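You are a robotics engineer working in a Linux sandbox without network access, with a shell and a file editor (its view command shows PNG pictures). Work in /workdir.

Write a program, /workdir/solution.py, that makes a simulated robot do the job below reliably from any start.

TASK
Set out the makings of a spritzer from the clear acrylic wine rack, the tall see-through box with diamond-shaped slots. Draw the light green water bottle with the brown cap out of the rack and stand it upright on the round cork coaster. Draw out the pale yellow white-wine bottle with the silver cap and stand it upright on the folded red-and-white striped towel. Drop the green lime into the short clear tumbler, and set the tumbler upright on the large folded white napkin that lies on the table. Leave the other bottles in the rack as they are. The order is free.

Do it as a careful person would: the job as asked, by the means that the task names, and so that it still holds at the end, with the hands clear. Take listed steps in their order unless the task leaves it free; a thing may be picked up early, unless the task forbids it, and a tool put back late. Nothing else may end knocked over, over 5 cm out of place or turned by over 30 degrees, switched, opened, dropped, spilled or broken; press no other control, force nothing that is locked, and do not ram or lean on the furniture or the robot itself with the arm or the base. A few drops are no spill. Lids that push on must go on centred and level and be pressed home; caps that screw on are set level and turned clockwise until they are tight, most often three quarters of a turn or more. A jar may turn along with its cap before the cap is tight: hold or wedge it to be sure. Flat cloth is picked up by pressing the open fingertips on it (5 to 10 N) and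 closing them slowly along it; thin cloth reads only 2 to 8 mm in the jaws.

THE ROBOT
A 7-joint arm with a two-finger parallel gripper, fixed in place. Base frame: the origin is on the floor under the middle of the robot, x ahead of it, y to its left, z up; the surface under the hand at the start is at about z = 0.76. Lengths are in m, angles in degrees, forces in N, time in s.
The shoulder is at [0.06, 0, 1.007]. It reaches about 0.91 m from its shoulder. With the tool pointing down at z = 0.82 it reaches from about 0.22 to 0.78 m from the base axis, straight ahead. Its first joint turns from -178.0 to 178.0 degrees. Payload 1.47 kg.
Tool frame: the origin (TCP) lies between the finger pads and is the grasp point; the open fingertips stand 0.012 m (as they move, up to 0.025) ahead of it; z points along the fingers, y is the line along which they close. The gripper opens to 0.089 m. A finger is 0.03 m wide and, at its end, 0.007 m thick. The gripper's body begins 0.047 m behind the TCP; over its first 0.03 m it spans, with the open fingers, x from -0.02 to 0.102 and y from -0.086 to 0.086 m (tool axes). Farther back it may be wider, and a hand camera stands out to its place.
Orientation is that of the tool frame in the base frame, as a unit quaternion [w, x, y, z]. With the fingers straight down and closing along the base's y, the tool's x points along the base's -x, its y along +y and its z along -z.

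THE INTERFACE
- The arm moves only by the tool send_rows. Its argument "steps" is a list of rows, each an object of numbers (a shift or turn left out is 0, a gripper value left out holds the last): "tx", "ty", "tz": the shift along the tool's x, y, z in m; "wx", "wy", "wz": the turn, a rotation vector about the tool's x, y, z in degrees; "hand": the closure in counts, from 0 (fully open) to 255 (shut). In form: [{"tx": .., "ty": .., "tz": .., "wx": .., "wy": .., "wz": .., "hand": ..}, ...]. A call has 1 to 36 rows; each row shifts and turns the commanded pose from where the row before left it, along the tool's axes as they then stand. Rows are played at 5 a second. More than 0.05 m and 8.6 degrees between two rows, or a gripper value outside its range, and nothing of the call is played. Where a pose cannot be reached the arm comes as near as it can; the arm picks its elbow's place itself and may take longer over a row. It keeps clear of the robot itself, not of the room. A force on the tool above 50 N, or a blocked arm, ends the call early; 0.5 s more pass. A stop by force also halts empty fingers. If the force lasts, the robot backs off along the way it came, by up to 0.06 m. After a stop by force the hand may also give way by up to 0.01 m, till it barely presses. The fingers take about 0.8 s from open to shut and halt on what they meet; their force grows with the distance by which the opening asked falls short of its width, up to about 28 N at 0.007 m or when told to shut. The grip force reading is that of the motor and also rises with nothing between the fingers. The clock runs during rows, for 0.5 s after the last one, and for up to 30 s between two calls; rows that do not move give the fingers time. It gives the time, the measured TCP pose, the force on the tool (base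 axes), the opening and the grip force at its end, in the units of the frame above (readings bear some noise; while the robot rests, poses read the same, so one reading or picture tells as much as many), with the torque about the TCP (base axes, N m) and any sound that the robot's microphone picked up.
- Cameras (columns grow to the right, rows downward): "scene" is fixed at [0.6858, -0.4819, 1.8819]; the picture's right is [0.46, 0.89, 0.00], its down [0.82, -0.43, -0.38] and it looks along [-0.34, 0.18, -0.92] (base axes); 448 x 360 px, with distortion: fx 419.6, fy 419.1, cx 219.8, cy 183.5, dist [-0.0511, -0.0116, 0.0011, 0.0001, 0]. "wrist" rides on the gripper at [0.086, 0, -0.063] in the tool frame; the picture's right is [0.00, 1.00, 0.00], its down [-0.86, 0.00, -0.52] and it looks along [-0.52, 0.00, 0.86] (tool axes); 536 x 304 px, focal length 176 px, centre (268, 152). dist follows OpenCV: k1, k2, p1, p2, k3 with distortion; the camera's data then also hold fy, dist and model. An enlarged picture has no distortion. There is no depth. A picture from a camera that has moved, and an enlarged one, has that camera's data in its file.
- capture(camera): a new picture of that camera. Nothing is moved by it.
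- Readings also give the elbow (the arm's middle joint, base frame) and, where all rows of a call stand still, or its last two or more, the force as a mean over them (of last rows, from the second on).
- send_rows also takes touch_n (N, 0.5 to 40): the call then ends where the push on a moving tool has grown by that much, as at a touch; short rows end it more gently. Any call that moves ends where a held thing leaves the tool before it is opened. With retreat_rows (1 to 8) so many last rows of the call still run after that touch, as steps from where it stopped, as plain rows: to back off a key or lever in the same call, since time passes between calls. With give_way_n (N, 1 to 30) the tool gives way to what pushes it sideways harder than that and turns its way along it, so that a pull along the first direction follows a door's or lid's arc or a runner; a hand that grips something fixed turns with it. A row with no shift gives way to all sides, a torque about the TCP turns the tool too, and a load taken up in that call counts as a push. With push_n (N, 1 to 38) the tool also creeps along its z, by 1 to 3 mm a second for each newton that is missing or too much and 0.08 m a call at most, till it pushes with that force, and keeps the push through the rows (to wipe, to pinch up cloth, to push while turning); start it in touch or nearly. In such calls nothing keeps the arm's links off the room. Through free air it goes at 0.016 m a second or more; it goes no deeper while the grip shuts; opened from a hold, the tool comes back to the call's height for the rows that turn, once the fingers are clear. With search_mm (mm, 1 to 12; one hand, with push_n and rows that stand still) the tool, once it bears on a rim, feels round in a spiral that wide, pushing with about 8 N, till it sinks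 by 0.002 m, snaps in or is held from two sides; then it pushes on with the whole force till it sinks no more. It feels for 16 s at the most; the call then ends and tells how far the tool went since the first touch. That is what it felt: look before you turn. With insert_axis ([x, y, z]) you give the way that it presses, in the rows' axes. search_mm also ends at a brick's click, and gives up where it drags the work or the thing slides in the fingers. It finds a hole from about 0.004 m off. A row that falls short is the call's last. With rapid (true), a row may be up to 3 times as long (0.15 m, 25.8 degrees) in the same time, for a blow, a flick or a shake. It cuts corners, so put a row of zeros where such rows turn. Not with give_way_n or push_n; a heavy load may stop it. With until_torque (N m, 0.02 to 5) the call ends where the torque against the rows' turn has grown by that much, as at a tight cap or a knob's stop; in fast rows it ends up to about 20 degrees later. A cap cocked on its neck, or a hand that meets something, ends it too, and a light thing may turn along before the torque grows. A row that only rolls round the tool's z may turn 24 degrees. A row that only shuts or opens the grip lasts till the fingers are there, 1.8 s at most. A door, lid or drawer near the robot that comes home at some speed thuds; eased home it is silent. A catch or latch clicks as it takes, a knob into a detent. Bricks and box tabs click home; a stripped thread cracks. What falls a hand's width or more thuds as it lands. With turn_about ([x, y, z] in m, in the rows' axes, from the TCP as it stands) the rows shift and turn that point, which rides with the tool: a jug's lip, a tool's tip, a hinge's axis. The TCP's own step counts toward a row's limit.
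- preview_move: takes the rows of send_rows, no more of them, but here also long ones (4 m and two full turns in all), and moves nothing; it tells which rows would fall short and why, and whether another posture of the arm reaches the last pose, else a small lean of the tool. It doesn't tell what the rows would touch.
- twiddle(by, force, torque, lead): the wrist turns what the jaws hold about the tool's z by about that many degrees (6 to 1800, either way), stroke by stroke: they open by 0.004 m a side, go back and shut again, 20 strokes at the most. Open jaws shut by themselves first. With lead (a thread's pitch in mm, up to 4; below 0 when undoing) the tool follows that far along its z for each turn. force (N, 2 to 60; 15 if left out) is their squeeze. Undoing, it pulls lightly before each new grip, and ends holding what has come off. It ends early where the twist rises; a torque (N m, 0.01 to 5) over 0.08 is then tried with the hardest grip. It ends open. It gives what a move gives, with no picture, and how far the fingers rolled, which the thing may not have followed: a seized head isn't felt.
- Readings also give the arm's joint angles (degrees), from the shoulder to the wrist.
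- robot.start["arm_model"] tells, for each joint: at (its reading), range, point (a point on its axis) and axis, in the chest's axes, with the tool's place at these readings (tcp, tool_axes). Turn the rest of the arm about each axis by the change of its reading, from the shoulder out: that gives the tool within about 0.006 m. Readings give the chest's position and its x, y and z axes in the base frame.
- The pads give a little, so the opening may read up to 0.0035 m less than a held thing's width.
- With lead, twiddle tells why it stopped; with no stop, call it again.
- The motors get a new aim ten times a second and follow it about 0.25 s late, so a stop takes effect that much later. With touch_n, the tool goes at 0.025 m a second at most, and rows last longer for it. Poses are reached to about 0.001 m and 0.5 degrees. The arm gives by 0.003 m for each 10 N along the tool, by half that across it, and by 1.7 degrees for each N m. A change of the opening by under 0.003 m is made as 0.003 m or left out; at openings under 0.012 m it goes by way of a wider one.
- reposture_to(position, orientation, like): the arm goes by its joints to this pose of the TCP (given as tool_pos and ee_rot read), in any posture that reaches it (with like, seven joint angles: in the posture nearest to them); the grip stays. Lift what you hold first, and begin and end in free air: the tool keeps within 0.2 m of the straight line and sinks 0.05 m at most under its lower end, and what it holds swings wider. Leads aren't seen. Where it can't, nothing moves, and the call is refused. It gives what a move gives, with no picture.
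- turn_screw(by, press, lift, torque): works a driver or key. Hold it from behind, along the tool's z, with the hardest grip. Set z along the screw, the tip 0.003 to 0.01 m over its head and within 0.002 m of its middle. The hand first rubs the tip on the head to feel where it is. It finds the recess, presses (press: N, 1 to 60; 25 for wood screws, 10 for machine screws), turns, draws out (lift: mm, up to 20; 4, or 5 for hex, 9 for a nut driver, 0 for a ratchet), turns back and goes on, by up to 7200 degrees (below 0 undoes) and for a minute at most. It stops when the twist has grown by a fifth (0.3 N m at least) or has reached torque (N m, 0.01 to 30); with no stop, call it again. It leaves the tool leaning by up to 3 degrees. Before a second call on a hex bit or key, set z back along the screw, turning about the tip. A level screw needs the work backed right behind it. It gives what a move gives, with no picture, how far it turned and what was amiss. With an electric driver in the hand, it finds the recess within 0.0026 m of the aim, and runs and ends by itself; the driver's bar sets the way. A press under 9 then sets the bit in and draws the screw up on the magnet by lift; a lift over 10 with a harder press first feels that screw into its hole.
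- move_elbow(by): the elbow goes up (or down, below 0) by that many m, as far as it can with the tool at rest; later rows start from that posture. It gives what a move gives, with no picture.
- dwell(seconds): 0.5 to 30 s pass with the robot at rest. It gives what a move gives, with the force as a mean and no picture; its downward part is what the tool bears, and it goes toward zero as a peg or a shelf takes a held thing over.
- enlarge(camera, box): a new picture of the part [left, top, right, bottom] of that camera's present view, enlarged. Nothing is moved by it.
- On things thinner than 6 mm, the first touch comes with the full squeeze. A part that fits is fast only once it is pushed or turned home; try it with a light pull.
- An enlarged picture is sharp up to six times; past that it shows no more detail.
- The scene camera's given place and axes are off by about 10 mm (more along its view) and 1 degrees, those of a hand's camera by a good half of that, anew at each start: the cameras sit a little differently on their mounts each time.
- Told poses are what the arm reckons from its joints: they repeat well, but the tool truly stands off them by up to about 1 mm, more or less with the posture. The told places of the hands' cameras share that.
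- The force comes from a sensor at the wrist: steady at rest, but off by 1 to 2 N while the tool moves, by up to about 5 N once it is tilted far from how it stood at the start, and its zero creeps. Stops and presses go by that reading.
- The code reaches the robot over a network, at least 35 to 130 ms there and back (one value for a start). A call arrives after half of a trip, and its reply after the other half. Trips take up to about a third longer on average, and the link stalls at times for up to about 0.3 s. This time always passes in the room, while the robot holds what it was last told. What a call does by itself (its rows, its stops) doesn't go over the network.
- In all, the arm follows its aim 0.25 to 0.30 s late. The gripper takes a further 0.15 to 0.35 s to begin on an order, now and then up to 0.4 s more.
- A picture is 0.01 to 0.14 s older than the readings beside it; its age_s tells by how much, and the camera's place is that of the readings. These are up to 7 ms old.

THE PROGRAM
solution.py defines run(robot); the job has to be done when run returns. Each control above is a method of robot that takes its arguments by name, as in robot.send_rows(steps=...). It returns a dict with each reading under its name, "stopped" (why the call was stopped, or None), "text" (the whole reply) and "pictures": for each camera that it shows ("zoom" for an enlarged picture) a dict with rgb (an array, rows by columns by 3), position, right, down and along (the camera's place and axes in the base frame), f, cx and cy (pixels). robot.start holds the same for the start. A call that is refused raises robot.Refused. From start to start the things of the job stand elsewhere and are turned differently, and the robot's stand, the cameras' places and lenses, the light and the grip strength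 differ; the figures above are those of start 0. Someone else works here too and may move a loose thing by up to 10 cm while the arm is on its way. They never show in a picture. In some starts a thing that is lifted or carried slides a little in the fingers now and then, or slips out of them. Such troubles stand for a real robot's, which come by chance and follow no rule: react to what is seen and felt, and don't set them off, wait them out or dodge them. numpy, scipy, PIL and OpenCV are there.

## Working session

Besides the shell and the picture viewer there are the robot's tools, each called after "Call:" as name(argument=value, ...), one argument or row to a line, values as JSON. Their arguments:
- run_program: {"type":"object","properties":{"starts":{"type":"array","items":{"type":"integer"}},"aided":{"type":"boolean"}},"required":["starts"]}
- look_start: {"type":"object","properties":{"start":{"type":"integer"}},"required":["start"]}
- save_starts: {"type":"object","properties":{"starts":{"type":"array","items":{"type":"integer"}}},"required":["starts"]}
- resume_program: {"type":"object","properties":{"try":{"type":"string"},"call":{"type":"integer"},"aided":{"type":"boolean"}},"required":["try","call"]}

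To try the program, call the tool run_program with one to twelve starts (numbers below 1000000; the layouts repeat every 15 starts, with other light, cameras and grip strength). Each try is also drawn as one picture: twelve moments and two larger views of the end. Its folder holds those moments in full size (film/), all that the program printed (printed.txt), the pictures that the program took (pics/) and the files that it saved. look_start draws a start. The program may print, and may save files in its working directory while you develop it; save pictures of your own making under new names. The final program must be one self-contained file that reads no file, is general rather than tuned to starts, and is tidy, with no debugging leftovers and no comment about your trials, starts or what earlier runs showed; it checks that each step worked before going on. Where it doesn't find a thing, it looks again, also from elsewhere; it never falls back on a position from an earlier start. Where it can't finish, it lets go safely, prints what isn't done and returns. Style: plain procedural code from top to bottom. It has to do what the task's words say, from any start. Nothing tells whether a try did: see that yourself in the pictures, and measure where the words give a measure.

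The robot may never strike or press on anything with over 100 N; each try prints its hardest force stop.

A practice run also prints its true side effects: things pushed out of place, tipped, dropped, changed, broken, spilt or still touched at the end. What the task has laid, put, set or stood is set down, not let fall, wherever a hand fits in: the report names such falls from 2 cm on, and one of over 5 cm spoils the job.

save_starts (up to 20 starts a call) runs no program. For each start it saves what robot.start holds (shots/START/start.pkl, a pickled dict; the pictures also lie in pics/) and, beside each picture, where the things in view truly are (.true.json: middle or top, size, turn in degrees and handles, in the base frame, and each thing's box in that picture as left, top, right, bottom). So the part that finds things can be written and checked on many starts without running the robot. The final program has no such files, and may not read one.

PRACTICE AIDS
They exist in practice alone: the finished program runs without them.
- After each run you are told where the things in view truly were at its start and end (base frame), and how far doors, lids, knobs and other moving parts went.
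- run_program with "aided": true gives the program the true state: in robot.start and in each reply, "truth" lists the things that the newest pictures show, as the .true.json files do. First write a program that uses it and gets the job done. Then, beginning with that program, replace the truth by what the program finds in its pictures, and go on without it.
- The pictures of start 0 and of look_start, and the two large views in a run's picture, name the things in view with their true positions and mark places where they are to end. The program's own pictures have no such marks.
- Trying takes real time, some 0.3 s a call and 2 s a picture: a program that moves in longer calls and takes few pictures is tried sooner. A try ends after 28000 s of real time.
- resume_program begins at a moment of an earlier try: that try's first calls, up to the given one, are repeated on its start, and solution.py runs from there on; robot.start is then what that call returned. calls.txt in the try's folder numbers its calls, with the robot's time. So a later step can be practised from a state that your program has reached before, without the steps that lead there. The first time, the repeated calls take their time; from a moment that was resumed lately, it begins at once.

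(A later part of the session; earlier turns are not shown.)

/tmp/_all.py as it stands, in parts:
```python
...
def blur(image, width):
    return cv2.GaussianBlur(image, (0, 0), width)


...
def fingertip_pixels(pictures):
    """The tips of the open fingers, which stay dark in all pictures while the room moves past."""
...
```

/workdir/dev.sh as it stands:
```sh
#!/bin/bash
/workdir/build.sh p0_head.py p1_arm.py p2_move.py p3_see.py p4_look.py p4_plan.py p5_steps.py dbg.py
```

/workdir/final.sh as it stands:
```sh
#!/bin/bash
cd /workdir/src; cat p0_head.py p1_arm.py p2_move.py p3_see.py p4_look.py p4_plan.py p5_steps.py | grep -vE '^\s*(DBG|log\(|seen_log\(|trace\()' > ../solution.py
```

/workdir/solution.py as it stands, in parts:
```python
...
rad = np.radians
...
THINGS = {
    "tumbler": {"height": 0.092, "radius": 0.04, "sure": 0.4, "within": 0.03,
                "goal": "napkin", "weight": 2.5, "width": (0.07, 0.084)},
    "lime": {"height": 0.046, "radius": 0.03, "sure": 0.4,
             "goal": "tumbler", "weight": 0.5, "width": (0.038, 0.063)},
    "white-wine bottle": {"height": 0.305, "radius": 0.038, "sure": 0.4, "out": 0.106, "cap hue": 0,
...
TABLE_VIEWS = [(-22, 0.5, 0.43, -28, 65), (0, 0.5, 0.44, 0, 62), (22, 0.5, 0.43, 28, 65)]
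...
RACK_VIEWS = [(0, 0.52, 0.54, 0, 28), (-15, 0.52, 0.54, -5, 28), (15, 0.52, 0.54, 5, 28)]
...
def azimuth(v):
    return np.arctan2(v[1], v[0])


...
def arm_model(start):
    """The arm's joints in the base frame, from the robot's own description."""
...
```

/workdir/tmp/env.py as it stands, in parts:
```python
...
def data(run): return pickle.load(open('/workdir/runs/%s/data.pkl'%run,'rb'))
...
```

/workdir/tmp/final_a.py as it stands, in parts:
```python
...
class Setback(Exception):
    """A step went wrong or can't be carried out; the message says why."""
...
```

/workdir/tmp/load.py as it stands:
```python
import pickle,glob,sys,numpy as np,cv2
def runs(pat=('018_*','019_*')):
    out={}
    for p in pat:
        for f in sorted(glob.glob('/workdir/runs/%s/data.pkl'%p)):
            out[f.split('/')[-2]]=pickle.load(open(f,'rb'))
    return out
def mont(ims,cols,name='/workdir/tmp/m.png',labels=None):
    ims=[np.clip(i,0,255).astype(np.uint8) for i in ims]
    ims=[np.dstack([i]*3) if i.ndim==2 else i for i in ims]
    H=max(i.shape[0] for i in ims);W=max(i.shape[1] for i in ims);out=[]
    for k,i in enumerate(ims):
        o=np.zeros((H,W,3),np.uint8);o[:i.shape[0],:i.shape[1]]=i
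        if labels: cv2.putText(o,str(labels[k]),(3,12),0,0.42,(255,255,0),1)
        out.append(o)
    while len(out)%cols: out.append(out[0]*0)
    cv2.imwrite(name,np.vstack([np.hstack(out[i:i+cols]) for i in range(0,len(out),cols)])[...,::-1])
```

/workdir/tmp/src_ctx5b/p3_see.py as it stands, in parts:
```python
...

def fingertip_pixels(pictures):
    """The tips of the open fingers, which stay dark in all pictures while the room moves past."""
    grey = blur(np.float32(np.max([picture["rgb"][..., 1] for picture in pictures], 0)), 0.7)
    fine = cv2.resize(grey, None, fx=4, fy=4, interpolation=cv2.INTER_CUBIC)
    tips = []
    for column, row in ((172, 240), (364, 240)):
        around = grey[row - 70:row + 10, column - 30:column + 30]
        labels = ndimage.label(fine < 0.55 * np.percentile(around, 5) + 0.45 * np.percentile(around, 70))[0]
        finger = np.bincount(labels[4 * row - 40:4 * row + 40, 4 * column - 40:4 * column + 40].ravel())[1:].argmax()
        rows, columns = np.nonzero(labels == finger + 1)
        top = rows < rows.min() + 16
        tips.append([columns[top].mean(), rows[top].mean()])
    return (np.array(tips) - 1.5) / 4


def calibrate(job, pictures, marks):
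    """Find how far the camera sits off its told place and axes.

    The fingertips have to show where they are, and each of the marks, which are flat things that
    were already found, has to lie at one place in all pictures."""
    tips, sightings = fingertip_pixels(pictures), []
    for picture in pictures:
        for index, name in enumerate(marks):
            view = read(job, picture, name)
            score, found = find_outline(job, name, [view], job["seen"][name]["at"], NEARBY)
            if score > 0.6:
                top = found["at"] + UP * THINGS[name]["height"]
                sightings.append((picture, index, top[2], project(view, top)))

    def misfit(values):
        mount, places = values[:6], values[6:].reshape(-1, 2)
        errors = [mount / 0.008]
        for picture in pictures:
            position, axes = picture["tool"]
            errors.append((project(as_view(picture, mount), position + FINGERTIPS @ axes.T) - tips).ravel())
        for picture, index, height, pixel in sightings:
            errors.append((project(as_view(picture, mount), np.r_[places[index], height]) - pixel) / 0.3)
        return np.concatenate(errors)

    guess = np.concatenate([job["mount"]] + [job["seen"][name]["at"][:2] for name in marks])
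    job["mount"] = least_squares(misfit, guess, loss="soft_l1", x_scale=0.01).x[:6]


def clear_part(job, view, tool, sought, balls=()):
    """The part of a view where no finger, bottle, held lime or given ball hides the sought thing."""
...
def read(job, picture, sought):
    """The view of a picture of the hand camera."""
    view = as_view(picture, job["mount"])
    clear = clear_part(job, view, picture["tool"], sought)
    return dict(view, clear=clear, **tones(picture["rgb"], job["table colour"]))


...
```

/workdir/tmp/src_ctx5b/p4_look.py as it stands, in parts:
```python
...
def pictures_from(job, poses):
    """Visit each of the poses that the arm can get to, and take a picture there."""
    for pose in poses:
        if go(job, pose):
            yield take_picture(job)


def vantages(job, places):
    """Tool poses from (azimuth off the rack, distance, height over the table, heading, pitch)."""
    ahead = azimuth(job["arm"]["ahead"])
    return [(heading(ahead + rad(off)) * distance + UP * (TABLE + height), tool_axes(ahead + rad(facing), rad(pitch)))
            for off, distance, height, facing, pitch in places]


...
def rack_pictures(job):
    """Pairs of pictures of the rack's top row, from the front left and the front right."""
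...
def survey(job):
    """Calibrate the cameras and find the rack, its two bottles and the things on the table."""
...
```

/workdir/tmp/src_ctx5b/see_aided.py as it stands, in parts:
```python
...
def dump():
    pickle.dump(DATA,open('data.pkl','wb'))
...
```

View /workdir/tmp/v5024.png

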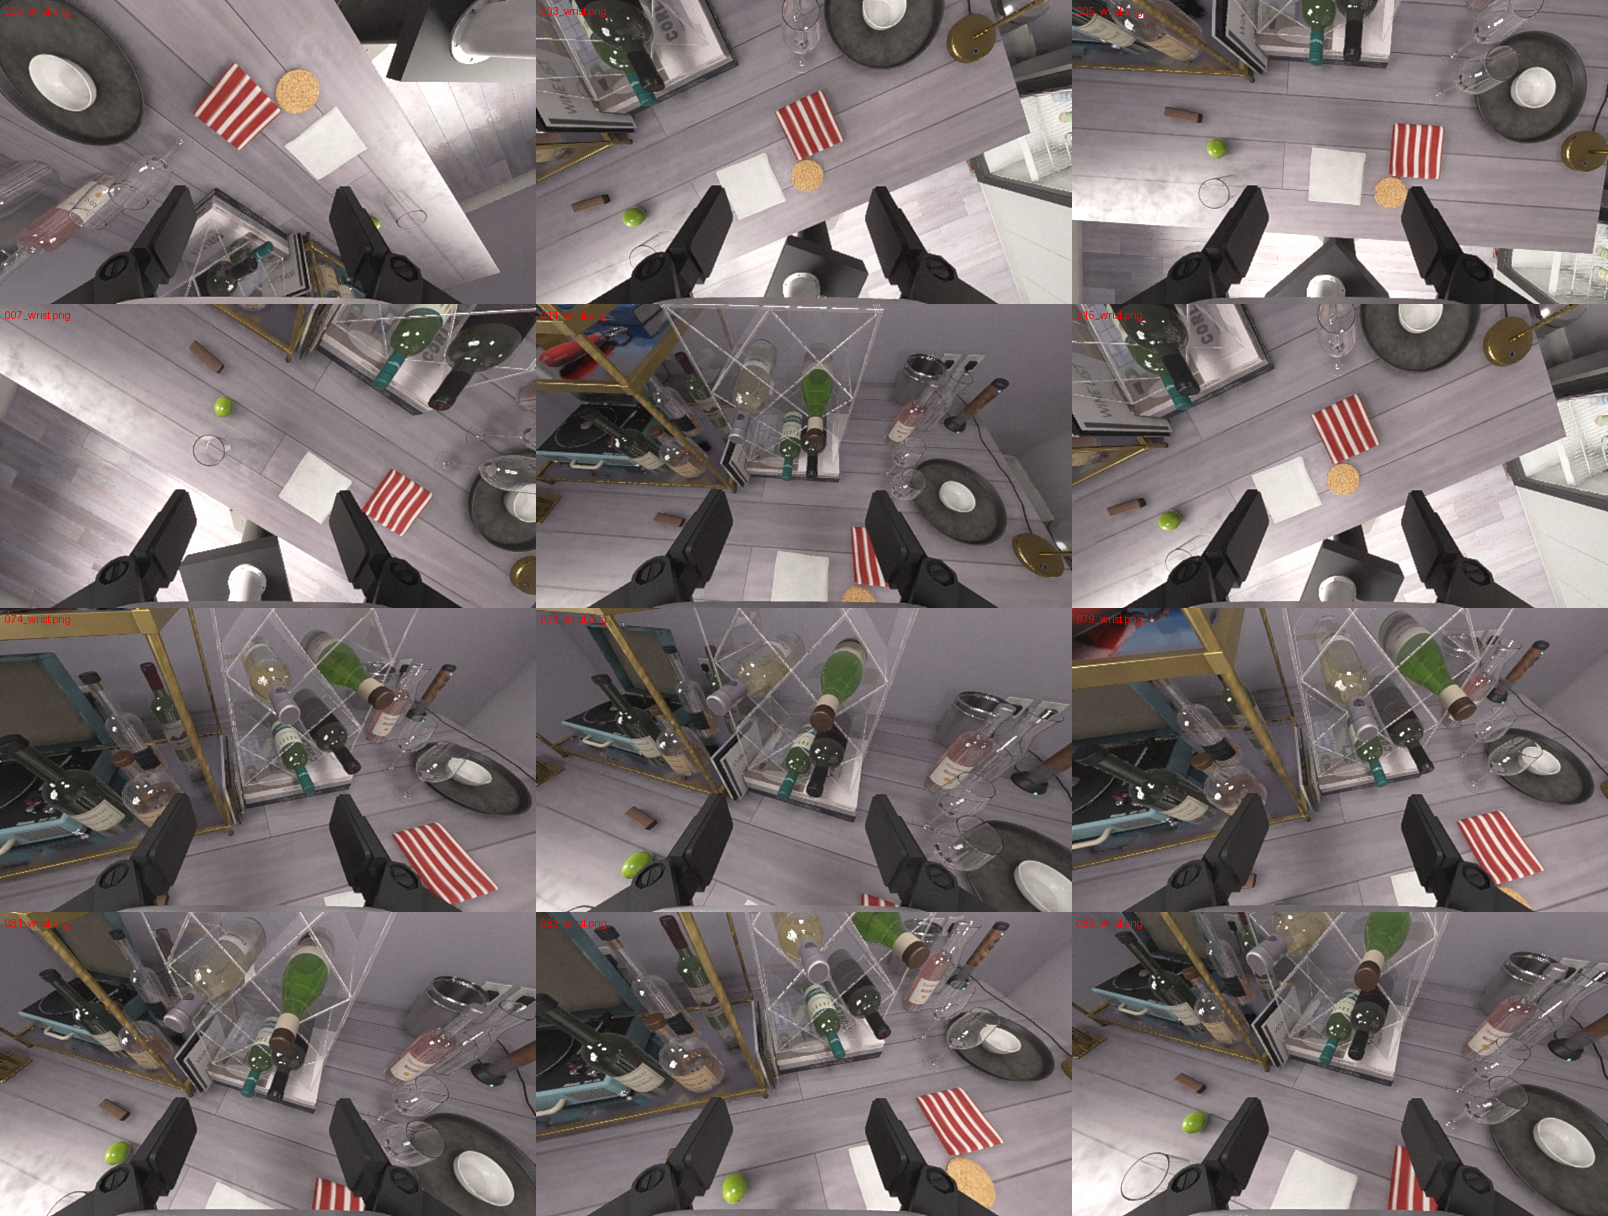

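```bash
cd /workdir && ./dev.sh && cat > tmp/off5024.py <<'E'
from env import *
import json
from PIL import Image
def loadpic(f):
    j=json.load(open(f+'.json'));p={k:(np.array(v) if isinstance(v,list) else v) for k,v in j.items()}
    p['rgb']=np.array(Image.open(f+'.png').convert('RGB'))
    C=np.column_stack([j['right'],j['down'],j['along']]); c,s=0.8556,0.5177
    R=C@np.array([[0,-c,-s],[1,0,0],[0,-s,c]]).T
    p['tool']=(p['position']-R@np.array([0.086,0,-0.063]),R)
    return p
P=[loadpic('/workdir/runs/040_start5024/pics/%03d_wrist'%i) for i in (3,5,7,11)]
print(fingertip_pixels(P))
print(np.median([p['rgb'][60:180] for p in P[:3]],axis=(0,1,2)))
im=np.max([p['rgb'] for p in P],0)
Image.fromarray(im).resize((1608,912)).save('/workdir/tmp/mx.png')
E
cd tmp && python3 off5024.py
```

```text
[[253.8   187.392]
 [344.619 187.869]]
[141. 130. 133.]
```

Call:
run_program(
  starts=[5024],
  aided=true,
)

```text
start 5024: the program ran to its end; ended at 166 s after 68 calls; force stops 0; side effects: none; picture: runs/041_start5024/film.png
truly, at the start (base frame, m): mineral water bottle middle [0.613, -0.583, 1.128], turned 45.0 degrees; coaster middle [0.184, -0.376, 0.763], turned -47.0 degrees; lime middle [0.629, -0.076, 0.783], turned 157.0 degrees; tumbler middle [0.519, -0.027, 0.806], turned 121.0 degrees; folded napkin middle [0.331, -0.283, 0.763], turned 133.0 degrees; white wine bottle middle [0.722, -0.477, 1.128], turned 45.0 degrees; folded tea towel middle [0.232, -0.518, 0.768], turned -135.0 degrees; screw cap middle [0.518, -0.489, 1.127], turned 45.0 degrees; foil capsule middle [0.523, -0.494, 0.979], turned 45.0 degrees; wine glass middle [0.318, -0.686, 0.862], turned -135.0 degrees; screw cap middle [0.62, -0.374, 1.127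], turned 45.0 degrees
truly, at the end (base frame, m): mineral water bottle middle [0.613, -0.583, 1.128], turned 45.0 degrees; coaster middle [0.184, -0.376, 0.763], turned -47.0 degrees; lime middle [0.629, -0.076, 0.783], turned 157.0 degrees; tumbler middle [0.519, -0.027, 0.806], turned 121.0 degrees; folded napkin middle [0.331, -0.283, 0.763], turned 133.0 degrees; white wine bottle middle [0.722, -0.477, 1.128], turned 45.0 degrees; folded tea towel middle [0.232, -0.518, 0.768], turned -135.0 degrees; screw cap middle [0.518, -0.489, 1.127], turned 45.0 degrees; screw cap middle [0.62, -0.374, 1.127], turned 45.0 degrees; foil capsule middle [0.523, -0.494, 0.979], turned 45.0 degrees; screw cap middle [0.579, -0.441, 0.9], turned 45.0 degrees; acrylic wine rack middle [0.703, -0.565, 1.072], turned -135.0 degrees; black-labelled wine bottle middle [0.612, -0.582, 0.979], turned 45.0 degrees; marble board middle [0.692, -0.583, 1.312], turned -133.0 degrees; wine glass middle [0.318, -0.686, 0.862], turned -135.0 degrees
Given up: the bottles' caps can't be measured.
Not done: the tumbler is not at the napkin.
Not done: the lime is not at the tumbler.
Not done: the white-wine bottle is not at the towel.
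Not done: the water bottle is not at the coaster.
```

View /workdir/tmp/mx.png

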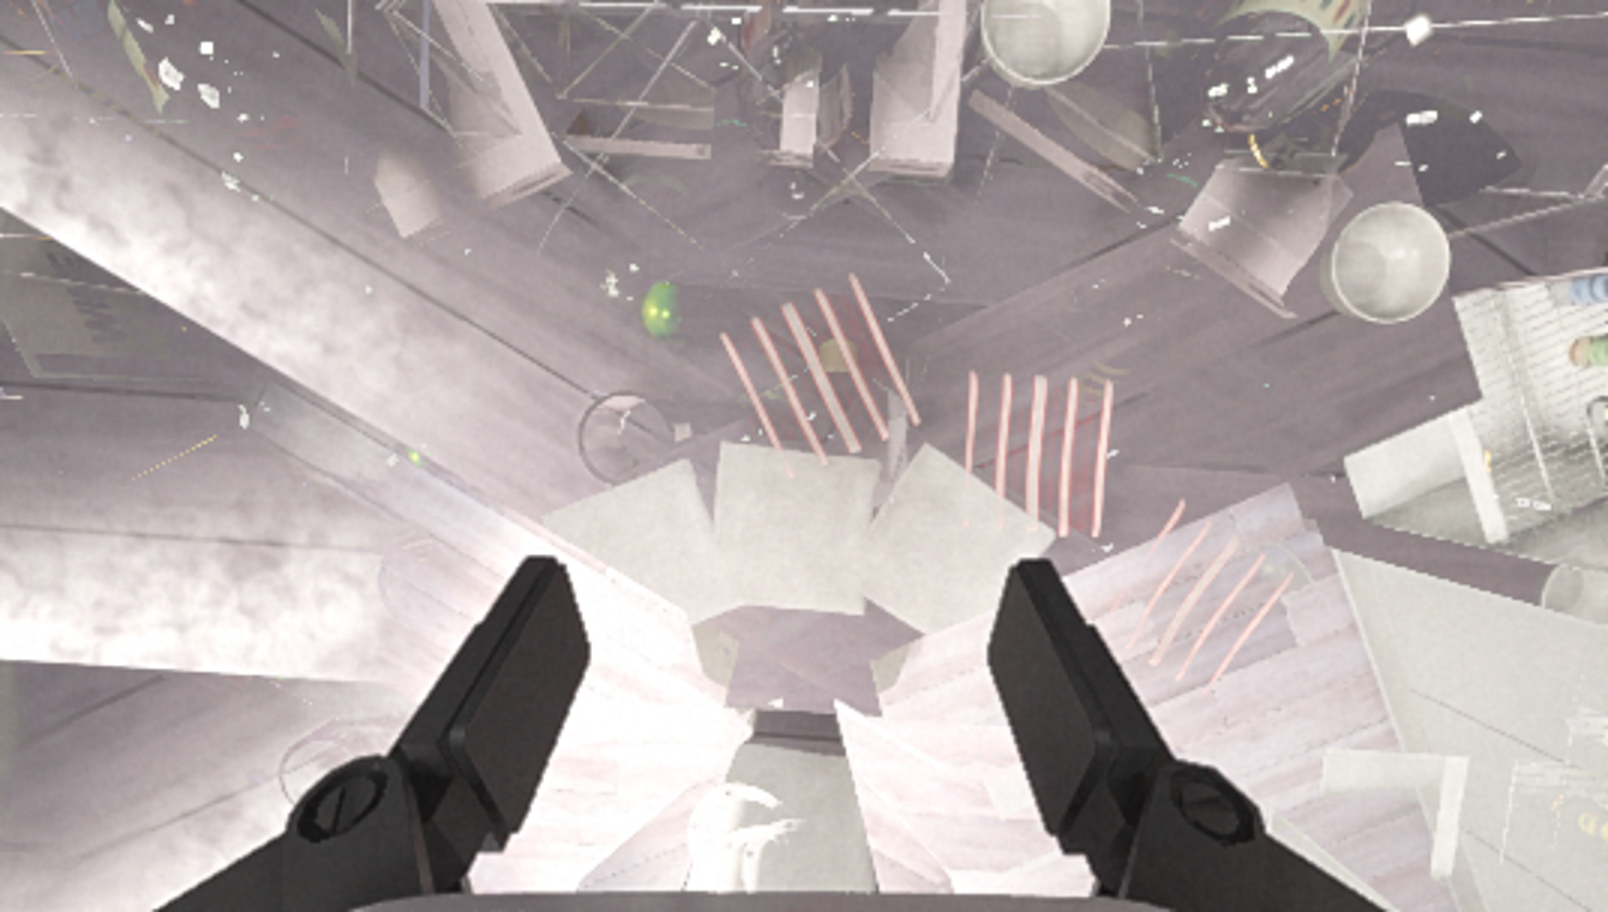

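```bash
cd /workdir && ./final.sh; grep -v '^T' runs/041_start5024/log.txt | cut -c1-200 | head -40; cd tmp; python3 - <<'E'
from env import *
D=data('041_start5024')
print(D[-1]['job']['mount'])
E
ls /workdir/tmp/*.py | xargs -n1 basename | tr '\n' ' '; cat load.py
```

```text
rack 0.6739384 [np.float32(0.5350486), np.float32(0.0)] {'at': array([ 0.5745, -0.4937,  1.127 ]), 'along': array([ 0.6999, -0.7142,  0.    ])}
S coaster 0.28 n=3 pic=3 [ 0.209 -0.367  0.76 ] err [11. 24.  0.]
S napkin  0.23 n=3 pic=3 [ 0.344 -0.25   0.76 ] err [-15.  32.   0.]
S towel   0.35 n=3 pic=3 [ 0.26  -0.522  0.76 ] err [22. 18.  0.]
S napkin  0.23 n=3 pic=3 [ 0.344 -0.25   0.76 ] err [-15.  32.   0.]
S coaster 0.28 n=3 pic=3 [ 0.209 -0.367  0.76 ] err [11. 24.  0.]
S tumbler 0.02 n=3 pic=3 [ 0.188 -0.469  0.76 ] err [  85. -546.    0.]
S lime    -0.07 n=3 pic=3 [ 0.71  -0.016  0.76 ] err [14. 99.  0.]
scene [] []
S towel   0.35 n=3 pic=4 [ 0.26  -0.522  0.76 ] err [22. 18.  0.]
S towel   0.54 n=1 pic=5 [ 0.277 -0.534  0.76 ] err [43. 21.  0.]
S napkin  0.23 n=3 pic=5 [ 0.344 -0.25   0.76 ] err [-15.  32.   0.]
S napkin  0.33 n=1 pic=6 [ 0.278 -0.536  0.76 ] err [ 143. -215.    0.]
S napkin  0.25 n=2 pic=7 [ 0.381 -0.258  0.76 ] err [17. 53.  0.]
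S napkin  0.21 n=3 pic=8 [ 0.343 -0.249  0.76 ] err [-15.  32.   0.]
S napkin  0.23 n=3 pic=9 [ 0.357 -0.268  0.76 ] err [ 8. 29.  0.]
S napkin  0.17 n=3 pic=10 [ 0.364 -0.274  0.76 ] err [17. 30.  0.]
S napkin  0.16 n=3 pic=11 [ 0.406 -0.269  0.76 ] err [42. 63.  0.]
S napkin  0.20 n=3 pic=12 [ 0.345 -0.579  0.76 ] err [ 221. -197.    0.]
S coaster 0.28 n=3 pic=12 [ 0.209 -0.367  0.76 ] err [11. 24.  0.]
S coaster 0.34 n=1 pic=13 [ 0.228 -0.379  0.76 ] err [34. 29.  0.]
S coaster 0.27 n=2 pic=14 [ 0.209 -0.367  0.76 ] err [11. 24.  0.]
S coaster 0.27 n=3 pic=15 [ 0.209 -0.367  0.76 ] err [11. 24.  0.]
S coaster 0.27 n=3 pic=16 [ 0.167 -0.401  0.76 ] err [  6. -29.   0.]
S coaster 0.17 n=3 pic=17 [ 0.201 -0.388  0.76 ] err [21.  4.  0.]
S coaster 0.12 n=3 pic=18 [ 0.223 -0.371  0.76 ] err [24. 32.  0.]
S coaster 0.13 n=3 pic=19 [ 0.223 -0.37   0.76 ] err [23. 32.  0.]
S tumbler 0.02 n=3 pic=19 [ 0.188 -0.469  0.76 ] err [  85. -546.    0.]
S tumbler 0.17 n=1 pic=20 [0.468 0.054 0.76 ] err [-94.  21.   0.]
S tumbler 0.07 n=2 pic=21 [ 0.341 -0.772  0.76 ] err [ 408. -648.    0.]
S tumbler 0.02 n=3 pic=22 [ 0.    -0.417  0.76 ] err [ -85. -643.    0.]
S tumbler 0.04 n=3 pic=23 [ 0.913 -0.122  0.76 ] err [344. 215.   0.]
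S tumbler 0.05 n=3 pic=24 [ 0.933 -0.205  0.76 ] err [417. 171.   0.]
S tumbler -0.01 n=3 pic=25 [ 0.826 -0.283  0.76 ] err [397.  40.   0.]
S tumbler 0.02 n=3 pic=26 [0.534 0.061 0.76 ] err [-53.  73.   0.]
S lime    -0.07 n=3 pic=26 [ 0.71  -0.016  0.76 ] err [14. 99.  0.]
S lime    0.85 n=1 pic=27 [ 0.742 -0.021  0.76 ] err [ 40. 120.   0.]
S water b 0.27 n=2 pic=29 [ 0.549 -0.466  1.15 ] err [15. 38. 24.]
S white-w 0.33 n=2 pic=29 [ 0.672 -0.353  1.148] err [30. 53. 22.]
S water b 0.28 n=2 pic=31 [ 0.576 -0.489  1.132] err [51. 40.  6.]
[-0.034 -0.014 -0.094  0.001 -0.001 -0.002]
a1.py a2.py a3.py a4.py a5.py a6.py a7.py a8.py b1.py b2.py b3.py b4.py b5.py b6.py b7.py cmp.py col.py env.py final_a.py kin.py kin2.py ksim.py lib0.py load.py meas.py mont.py off5024.py offplan.py reach.py rel.py rng.py sum.py surv.py t_cal.py t_cal2.py t_cap.py t_rack.py t_survey.py tips.py v.py wild.py import pickle,glob,sys,numpy as np,cv2
def runs(pat=('018_*','019_*')):
    out={}
    for p in pat:
        for f in sorted(glob.glob('/workdir/runs/%s/data.pkl'%p)):
            out[f.split('/')[-2]]=pickle.load(open(f,'rb'))
    return out
def mont(ims,cols,name='/workdir/tmp/m.png',labels=None):
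    ims=[np.clip(i,0,255).astype(np.uint8) for i in ims]
    ims=[np.dstack([i]*3) if i.ndim==2 else i for i in ims]
    H=max(i.shape[0] for i in ims);W=max(i.shape[1] for i in ims);out=[]
    for k,i in enumerate(ims):
        o=np.zeros((H,W,3),np.uint8);o[:i.shape[0],:i.shape[1]]=i
        if labels: cv2.putText(o,str(labels[k]),(3,12),0,0.42,(255,255,0),1)
        out.append(o)
    while len(out)%cols: out.append(out[0]*0)
    cv2.imwrite(name,np.vstack([np.hstack(out[i:i+cols]) for i in range(0,len(out),cols)])[...,::-1])
```

```bash
cd /workdir/tmp && cat > c1.py <<'E'
from env import *
import json
from PIL import Image
def loadpic(f):
    j=json.load(open(f+'.json'));p={k:(np.array(v) if isinstance(v,list) else v) for k,v in j.items()}
    p['rgb']=np.array(Image.open(f+'.png').convert('RGB'))
    C=np.column_stack([j['right'],j['down'],j['along']]); c,s=0.8556,0.5177
    R=C@np.array([[0,-c,-s],[1,0,0],[0,-s,c]]).T
    p['tool']=(p['position']-R@np.array([0.086,0,-0.063]),R)
    return p
def surveys():
    out={}
    for d in sorted(glob.glob('/workdir/runs/0[1-9][0-9]_start*')):
        fs=[f[:-4] for f in sorted(glob.glob(d+'/pics/*_wrist.png'))][1:5]
        if len(fs)<4: continue
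        P=[loadpic(f) for f in fs]
        pitch=[round(np.degrees(np.arcsin(-p['tool'][1][2,2]))) for p in P]
        if abs(pitch[0]-65)<3 and abs(pitch[1]-62)<3 and abs(pitch[3]-28)<4: out[int(d.split('start')[1])]=P
    return out
if __name__=='__main__':
    S=surveys();pickle.dump(S,open('surveys.pkl','wb'));print(len(S))
    rows=[]
    for k,P in S.items():
        grey = blur(np.float32(np.max([picture["rgb"][..., 1] for picture in P], 0)), 0.7)
        t=fingertip_pixels(P);tab=np.median([p['rgb'][60:180,:,1] for p in P[:3]])
        r=[k,tab]
        for (column,row),(x,y) in zip(((172,240),(364,240)),t):
            a=grey[row - 70:row + 10, column - 30:column + 30]
            x,y=int(round(x)),int(round(y))
            r+=[x,y,np.percentile(a,5),0.55*np.percentile(a,5)+0.45*np.percentile(a,70),grey[y+2:y+6,x-1:x+2].max(),grey[y-9:y-4,x-8:x+9].min()]
        r.append(np.percentile(grey[-3:,230:300],90))
        rows.append(r)
    rows=np.array(rows)
    print('start table | x y dark thr tipmax bgmin | ... | bar')
    np.set_printoptions(precision=0,suppress=True)
    print(rows[rows[:,0]==5024]);ok=rows[rows[:,0]!=5024]
    for q in (0,5,50,95,100): print(q,np.percentile(ok,q,axis=0))
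    print('thr-bar',np.sort(np.maximum(rows[:,5],rows[:,11])-rows[:,-1])[-8:])
    print('bg-thr',np.sort(np.minimum(ok[:,7]-ok[:,5],ok[:,13]-ok[:,11]))[:8])
    np.set_printoptions(precision=2)
    print('tip/table',np.percentile(np.maximum(ok[:,6],ok[:,12])/ok[:,1],[0,50,95,100]),'bg/table',np.percentile(np.minimum(ok[:,7],ok[:,13])/ok[:,1],[0,5,50,100]))
E
python3 c1.py
```

```text
106
start table | x y dark thr tipmax bgmin | ... | bar
[[5024.  130.  254.  187.   44.  126.  231.  220.  345.  188.   44.  118.   46.  146.  123.]]
0 [  0.  90. 160. 180.  26.  67.  41. 121. 334. 179.  29.  61.  36.  94. 116.]
5 [  5. 113. 170. 184.  35.  86.  43. 138. 340. 183.  40.  86.  46. 126. 142.]
50 [ 53. 142. 181. 193.  45. 109.  62. 180. 353. 193.  52. 105.  62. 163. 220.]
95 [5030.  189.  196.  204.   60.  145.   81.  251.  368.  203.   73.  140.   85.  223.  255.]
100 [5035.  232.  200.  219.   70.  153.  109.  254.  378.  221.   85.  158.  101.  253.  255.]
thr-bar [-33. -32. -29. -21. -20. -16. -11.   4.]
bg-thr [22. 24. 27. 27. 30. 33. 33. 36.]
tip/table [0.35 0.44 0.51 0.57] bg/table [1.   1.05 1.13 1.39]
```

```bash
cd /workdir && cp -r src tmp/src_ctx6a && python3 - <<'E'
import re
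def sub(f,a,b):
    s=open(f).read();assert s.count(a)==1,(f,a,s.count(a));open(f,'w').write(s.replace(a,b))
f='src/p3_see.py'
s=open(f).read()
i=s.index('def fingertip_pixels');j=s.index('def calibrate')
s=s[:i]+'''def fingertip_pixels(pictures, table):
    """The tips of the open fingers, which stay darker than the table in all pictures as the room moves past."""
    grey = blur(np.float32(np.max([picture["rgb"][..., 1] for picture in pictures], 0)), 0.7)
    tips = []
    for left, top in ((122, 150), (314, 150)):
        window = cv2.resize(grey[top:top + 100, left:left + 100], None, fx=4, fy=4, interpolation=cv2.INTER_CUBIC)
        dark, bright = np.percentile(window[80:, 80:-80], (5, 70))
        labels = ndimage.label(window < min(0.55 * dark + 0.45 * bright, 0.85 * table[1]))[0]
        finger = np.bincount(labels[-80:, 160:-160].ravel(), minlength=2)[1:].argmax() + 1
        rows, columns = np.nonzero(labels == finger)
        if not len(rows) or rows.min() == 0:
            raise Setback("the fingertips don't stand out in the pictures")
        tip = rows < rows.min() + 16
        tips.append([left + (columns[tip].mean() - 1.5) / 4, top + (rows[tip].mean() - 1.5) / 4])
    return np.array(tips)


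'''+s[j:]
open(f,'w').write(s)
sub(f,'tips, sightings = fingertip_pixels(pictures), []','tips, sightings = fingertip_pixels(pictures, job["table colour"]), []')
E
cd tmp && cat > c2.py <<'E'
from env import *
import types
old=types.ModuleType('old');exec(open('/workdir/tmp/final_a.py').read(),old.__dict__)
S=pickle.load(open('surveys.pkl','rb'));d=[];M=[]
for k,P in S.items():
    tab=np.median([p['rgb'][60:180] for p in P[:3]],axis=(0,1,2))
    a,b=old.fingertip_pixels(P),fingertip_pixels(P,tab)
    if np.abs(a-b).max()>0.6: print(k,a.ravel(),b.ravel())
    else: d.append((b-a).ravel())
    job={'table colour':tab,'mount':np.zeros(6),'seen':{}};calibrate(job,P,[]);M.append(job['mount'])
print('diff mean',np.mean(d,0),'max',np.abs(d).max(0))
M=np.array(M);print('mount tips only: max',np.abs(M).max(0),'norm max',np.linalg.norm(M,axis=1).max())
F=[]
for f in sorted(glob.glob('/workdir/runs/0[23][0-9]_*/data.pkl'))[-60:]:
    try: F.append(pickle.load(open(f,'rb'))[-1]['job']['mount'])
    except Exception as e: pass
F=np.array(F);print('full: max',np.abs(F).max(0),np.sort(np.linalg.norm(F,axis=1))[-5:])
E
python3 c2.py; grep -n "def survey" -A18 ../src/p4_look.py; grep -n "^def run(" -A26 ../src/p5_steps.py; grep -n "def vantages" -A6 ../src/p4_look.py
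```

```text
5024 [253.995 187.387 344.629 187.856] [179.943 187.498 344.571 188.054]
diff mean [-0.     0.012 -0.001  0.019] max [0.058 0.431 0.078 0.258]
mount tips only: max [0.008 0.009 0.016 0.001 0.003 0.015] norm max 0.019598781548388945
full: max [0.008 0.009 0.024 0.016 0.016 0.014] [0.019 0.02  0.021 0.022 0.024]
185:def survey(job):
186-    """Calibrate the cameras and find the rack, its two bottles and the things on the table."""
187-    pictures = list(pictures_from(job, vantages(job, TABLE_VIEWS + RACK_VIEWS[:1])))
188-    if len(pictures) < 2:
189-        raise Setback("the arm can't get a view of the table")
190-    of_table = pictures[:-1]
191-    job["table colour"] = np.median([picture["rgb"][60:180] for picture in of_table], axis=(0, 1, 2))
192-    calibrate(job, pictures, [])
193-    find_rack(job, chain(pictures[-1:], pictures_from(job, vantages(job, RACK_VIEWS[1:]))))
194-    calibrate(job, pictures, [name for name in ("coaster", "napkin") if locate(job, name, of_table, ANYWHERE)])
195-    unseen = [name for name in (*MATS, "tumbler", "lime") if not locate(job, name, of_table, ANYWHERE)]
196-    align_scene(job)
197-    for name in unseen:
198-        if not locate(job, name, of_table, ANYWHERE):
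199-            search(job, name)
200-    measure_rack(job)
201-
202-
203-def inspect(job):
206:def run(robot):
207-    job = {"robot": robot, "arm": arm_model(robot.start), "mount": np.zeros(6),
208-           "seen": {}, "missing": set(THINGS), "held": None, "seed": 0}
209-    note(job, robot.start, measured_pose(robot.start))
210-    try:
211-        survey(job)
212-        for _ in range(3):
213-            for name in ORDER:
214-                for _ in range(3):
215-                    try:
216-                        deliver(job, name)
217-                    except Setback as trouble:
218-                        print(f"Setback: {trouble}.")
219-            inspect(job)
220-            if all(in_place(job, name) for name in ORDER):
221-                break
222-    except Setback as trouble:
223-        print(f"Given up: {trouble}.")
224-    for name in ORDER:
225-        if not in_place(job, name):
226-            print(f"Not done: the {name} is not at the {THINGS[name]['goal']}.")
20:def vantages(job, places):
21-    """Tool poses from (azimuth off the rack, distance, height over the table, heading, pitch)."""
22-    ahead = azimuth(job["arm"]["ahead"])
23-    return [(heading(ahead + rad(off)) * distance + UP * (TABLE + height), tool_axes(ahead + rad(facing), rad(pitch)))
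24-            for off, distance, height, facing, pitch in places]
25-
26-
```

```bash
cd /workdir && python3 - <<'E'
def sub(f,a,b):
    s=open(f).read();assert s.count(a)==1,(f,a,s.count(a));open(f,'w').write(s.replace(a,b))
sub('src/p3_see.py','''x_scale=0.01).x[:6]
''','''x_scale=0.01).x[:6]
    if np.linalg.norm(job["mount"]) > 0.05:
        raise Setback("the hand camera can't be calibrated")
''')
f='src/p4_look.py'
sub(f,'''def vantages(job, places):
    """Tool poses from (azimuth off the rack, distance, height over the table, heading, pitch)."""
    ahead = azimuth(job["arm"]["ahead"])
''','''def vantages(job, places, aside=0):
    """Tool poses from (azimuth off the rack, distance, height over the table, heading, pitch)."""
    ahead = azimuth(job["arm"]["ahead"]) + rad(aside)
''')
sub(f,'''def survey(job):
    """Calibrate the cameras and find the rack, its two bottles and the things on the table."""
    pictures = list(pictures_from(job, vantages(job, TABLE_VIEWS + RACK_VIEWS[:1])))
    if len(pictures) < 2:
        raise Setback("the arm can't get a view of the table")
''','''def survey(job, aside):
    """Calibrate the cameras and find the rack, its two bottles and the things on the table, all afresh."""
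    pictures = list(pictures_from(job, vantages(job, TABLE_VIEWS + RACK_VIEWS[:1], aside)))
    if len(pictures) < 2:
        raise Setback("the arm can't get a view of the table")
    job.update(mount=np.zeros(6), seen={}, missing=set(THINGS))
    job.pop("scene shift", None)
''')
sub(f,'''    measure_rack(job)


def inspect''','''    measure_rack(job)


def get_bearings(job):
    """Survey the place, and if that fails, again from a little to either side."""
    for aside in (0, 8, -8):
        try:
            return survey(job, aside)
        except Setback as trouble:
            print(f"Setback: {trouble}.")
    raise Setback("the rack and its bottles can't be made out")


def inspect''')
f='src/p5_steps.py'
sub(f,'''    job = {"robot": robot, "arm": arm_model(robot.start), "mount": np.zeros(6),
           "seen": {}, "missing": set(THINGS), "held": None, "seed": 0}
''','''    job = {"robot": robot, "arm": arm_model(robot.start), "seen": {}, "missing": set(THINGS), "held": None, "seed": 0}
''')
sub(f,'''        survey(job)
''','''        get_bearings(job)
''')
E
./dev.sh; cat >> solution.py <<'E'

_fp=fingertip_pixels; _mr=measure_rack; CNT={'fp':0,'mr':0}
def fingertip_pixels(pictures, table):
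    CNT['fp']+=1
    t=_fp(pictures, table)
    if CNT['fp']==1: t[0,0]+=74
    return t
def measure_rack(job):
    CNT['mr']+=1
    if CNT['mr']==1:
        for pair in rack_pictures(job): pass
        raise Setback('forced')
    return _mr(job)
E
awk 'length>120' src/p[0-5]*.py | grep -v 'log(' | head
```

```text
    grade = (grade - 0.05 * np.abs(swing) * (grade > 0) * grade - 0.5 * np.abs(bulge) * (grade > 0) * grade).reshape(len(q), -1)
                        best = value, side, slant, ways[i], first[i], q[i], there[i], drawn[i], carried[keep.index(i)], seed, len(keep)
```

Call:
run_program(
  starts=[5024,5035,5030],
  aided=true,
)

```text
start 5024: the program ran to its end; ended at 297 s after 136 calls; force stops 0; side effects: none; picture: runs/042_start5024/film.png
truly, at the start (base frame, m): mineral water bottle middle [0.613, -0.583, 1.128], turned 45.0 degrees; coaster middle [0.184, -0.376, 0.763], turned -47.0 degrees; lime middle [0.629, -0.076, 0.783], turned 157.0 degrees; tumbler middle [0.519, -0.027, 0.806], turned 121.0 degrees; folded napkin middle [0.331, -0.283, 0.763], turned 133.0 degrees; white wine bottle middle [0.722, -0.477, 1.128], turned 45.0 degrees; folded tea towel middle [0.232, -0.518, 0.768], turned -135.0 degrees; screw cap middle [0.518, -0.489, 1.127], turned 45.0 degrees; foil capsule middle [0.523, -0.494, 0.979], turned 45.0 degrees; wine glass middle [0.318, -0.686, 0.862], turned -135.0 degrees; screw cap middle [0.62, -0.374, 1.127], turned 45.0 degrees
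truly, at the end (base frame, m): mineral water bottle middle [0.188, -0.37, 0.906], turned 44.0 degrees; coaster middle [0.185, -0.377, 0.763], turned -47.0 degrees; lime middle [0.337, -0.285, 0.802], turned 169.0 degrees; tumbler middle [0.335, -0.287, 0.812], turned 120.0 degrees; folded napkin middle [0.331, -0.283, 0.763], turned 133.0 degrees; white wine bottle middle [0.234, -0.522, 0.923], turned 23.0 degrees; folded tea towel middle [0.232, -0.518, 0.766], turned -135.0 degrees; screw cap middle [0.188, -0.37, 1.04], turned 44.0 degrees; foil capsule middle [0.523, -0.494, 0.979], turned 45.0 degrees; screw cap middle [0.578, -0.441, 0.9], turned 45.0 degrees; screw cap middle [0.234, -0.522, 1.068], turned 23.0 degrees
Setback: the hand camera can't be calibrated.
Setback: forced.

start 5035: the program ran to its end; ended at 310 s after 137 calls; force stops 0; side effects: none; picture: runs/042_start5035/film.png
truly, at the start (base frame, m): mineral water bottle middle [0.896, 0.07, 1.128], turned 90.0 degrees; coaster middle [0.727, -0.058, 0.763], turned -33.0 degrees; lime middle [0.518, 0.528, 0.783], turned 171.0 degrees; tumbler middle [0.617, 0.276, 0.806], turned 36.0 degrees; folded napkin middle [0.4, 0.12, 0.763], turned -42.0 degrees; white wine bottle middle [0.898, 0.223, 1.128], turned 90.0 degrees; folded tea towel middle [0.58, -0.153, 0.768], turned -90.0 degrees; screw cap middle [0.762, 0.07, 1.127], turned 90.0 degrees; foil capsule middle [0.769, 0.07, 0.979], turned 90.0 degrees; screw cap middle [0.753, 0.223, 1.127], turned 90.0 degrees; screw cap middle [0.771, 0.147, 0.9], turned 90.0 degrees; wine glass middle [0.76, -0.21, 0.862], turned -90.0 degrees
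truly, at the end (base frame, m): mineral water bottle middle [0.723, -0.063, 0.906], turned 112.0 degrees; coaster middle [0.728, -0.058, 0.763], turned -33.0 degrees; lime middle [0.403, 0.125, 0.802], turned 163.0 degrees; tumbler middle [0.4, 0.121, 0.812], turned 96.0 degrees; folded napkin middle [0.4, 0.12, 0.763], turned -42.0 degrees; white wine bottle middle [0.579, -0.149, 0.923], turned 69.0 degrees; folded tea towel middle [0.58, -0.153, 0.766], turned -90.0 degrees
Setback: the hand camera can't be calibrated.
Setback: forced.

start 5030: the program ran to its end; ended at 317 s after 136 calls; force stops 0; side effects: none; picture: runs/042_start5030/film.png
truly, at the start (base frame, m): mineral water bottle middle [0.507, -0.689, 1.128], turned 45.0 degrees; coaster middle [0.383, -0.54, 0.763], turned 172.0 degrees; lime middle [0.506, -0.316, 0.783], turned 59.0 degrees; tumbler middle [0.606, -0.054, 0.806], turned 75.0 degrees; folded napkin middle [0.207, -0.322, 0.763], turned 60.0 degrees; white wine bottle middle [0.616, -0.583, 1.128], turned 45.0 degrees; folded tea towel middle [0.126, -0.624, 0.768], turned -135.0 degrees; screw cap middle [0.412, -0.595, 1.127], turned 45.0 degrees; foil capsule middle [0.417, -0.6, 0.979], turned 45.0 degrees; wine glass middle [0.212, -0.792, 0.862], turned -135.0 degrees
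truly, at the end (base frame, m): mineral water bottle middle [0.378, -0.541, 0.906], turned 66.0 degrees; coaster middle [0.383, -0.539, 0.763], turned 172.0 degrees; lime middle [0.216, -0.323, 0.802], turned 75.0 degrees; tumbler middle [0.207, -0.319, 0.812], turned 115.0 degrees; folded napkin middle [0.207, -0.322, 0.763], turned 60.0 degrees; white wine bottle middle [0.128, -0.62, 0.923], turned -14.0 degrees; folded tea towel middle [0.125, -0.624, 0.766], turned -135.0 degrees; screw cap middle [0.378, -0.541, 1.04], turned 66.0 degrees; foil capsule middle [0.417, -0.6, 0.979], turned 45.0 degrees; screw cap middle [0.472, -0.547, 0.9], turned 45.0 degrees
Setback: the hand camera can't be calibrated.
Setback: forced.
```

```bash
cd /workdir && ./final.sh && cp solution.py tmp/final_b.py && md5sum solution.py && awk 'length>120' solution.py | wc -l && python3 -m py_compile solution.py && diff tmp/final_a.py solution.py
```

```text
e4d815cc8c3ba3d0e7b3f9a0cddfa649  solution.py
0
401,402c401,402
< def fingertip_pixels(pictures):
<     """The tips of the open fingers, which stay dark in all pictures while the room moves past."""
---
> def fingertip_pixels(pictures, table):
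>     """The tips of the open fingers, which stay darker than the table in all pictures as the room moves past."""
404d403
<     fine = cv2.resize(grey, None, fx=4, fy=4, interpolation=cv2.INTER_CUBIC)
406,413c405,415
<     for column, row in ((172, 240), (364, 240)):
<         around = grey[row - 70:row + 10, column - 30:column + 30]
<         labels = ndimage.label(fine < 0.55 * np.percentile(around, 5) + 0.45 * np.percentile(around, 70))[0]
<         finger = np.bincount(labels[4 * row - 40:4 * row + 40, 4 * column - 40:4 * column + 40].ravel())[1:].argmax()
<         rows, columns = np.nonzero(labels == finger + 1)
<         top = rows < rows.min() + 16
<         tips.append([columns[top].mean(), rows[top].mean()])
<     return (np.array(tips) - 1.5) / 4
---
>     for left, top in ((122, 150), (314, 150)):
>         window = cv2.resize(grey[top:top + 100, left:left + 100], None, fx=4, fy=4, interpolation=cv2.INTER_CUBIC)
>         dark, bright = np.percentile(window[80:, 80:-80], (5, 70))
>         labels = ndimage.label(window < min(0.55 * dark + 0.45 * bright, 0.85 * table[1]))[0]
>         finger = np.bincount(labels[-80:, 160:-160].ravel(), minlength=2)[1:].argmax() + 1
>         rows, columns = np.nonzero(labels == finger)
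>         if not len(rows) or rows.min() == 0:
>             raise Setback("the fingertips don't stand out in the pictures")
>         tip = rows < rows.min() + 16
>         tips.append([left + (columns[tip].mean() - 1.5) / 4, top + (rows[tip].mean() - 1.5) / 4])
>     return np.array(tips)
421c423
<     tips, sightings = fingertip_pixels(pictures), []
---
>     tips, sightings = fingertip_pixels(pictures, job["table colour"]), []
441a444,445
>     if np.linalg.norm(job["mount"]) > 0.05:
>         raise Setback("the hand camera can't be calibrated")
709c713
< def vantages(job, places):
---
> def vantages(job, places, aside=0):
711c715
<     ahead = azimuth(job["arm"]["ahead"])
---
>     ahead = azimuth(job["arm"]["ahead"]) + rad(aside)
869,871c873,875
< def survey(job):
<     """Calibrate the cameras and find the rack, its two bottles and the things on the table."""
<     pictures = list(pictures_from(job, vantages(job, TABLE_VIEWS + RACK_VIEWS[:1])))
---
> def survey(job, aside):
>     """Calibrate the cameras and find the rack, its two bottles and the things on the table, all afresh."""
>     pictures = list(pictures_from(job, vantages(job, TABLE_VIEWS + RACK_VIEWS[:1], aside)))
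873a878,879
>     job.update(mount=np.zeros(6), seen={}, missing=set(THINGS))
>     job.pop("scene shift", None)
886a893,902
> def get_bearings(job):
>     """Survey the place, and if that fails, again from a little to either side."""
>     for aside in (0, 8, -8):
>         try:
>             return survey(job, aside)
>         except Setback as trouble:
>             print(f"Setback: {trouble}.")
>     raise Setback("the rack and its bottles can't be made out")
> 
> 
1334,1335c1350
<     job = {"robot": robot, "arm": arm_model(robot.start), "mount": np.zeros(6),
<            "seen": {}, "missing": set(THINGS), "held": None, "seed": 0}
---
>     job = {"robot": robot, "arm": arm_model(robot.start), "seen": {}, "missing": set(THINGS), "held": None, "seed": 0}
1338c1353
<         survey(job)
---
>         get_bearings(job)
```

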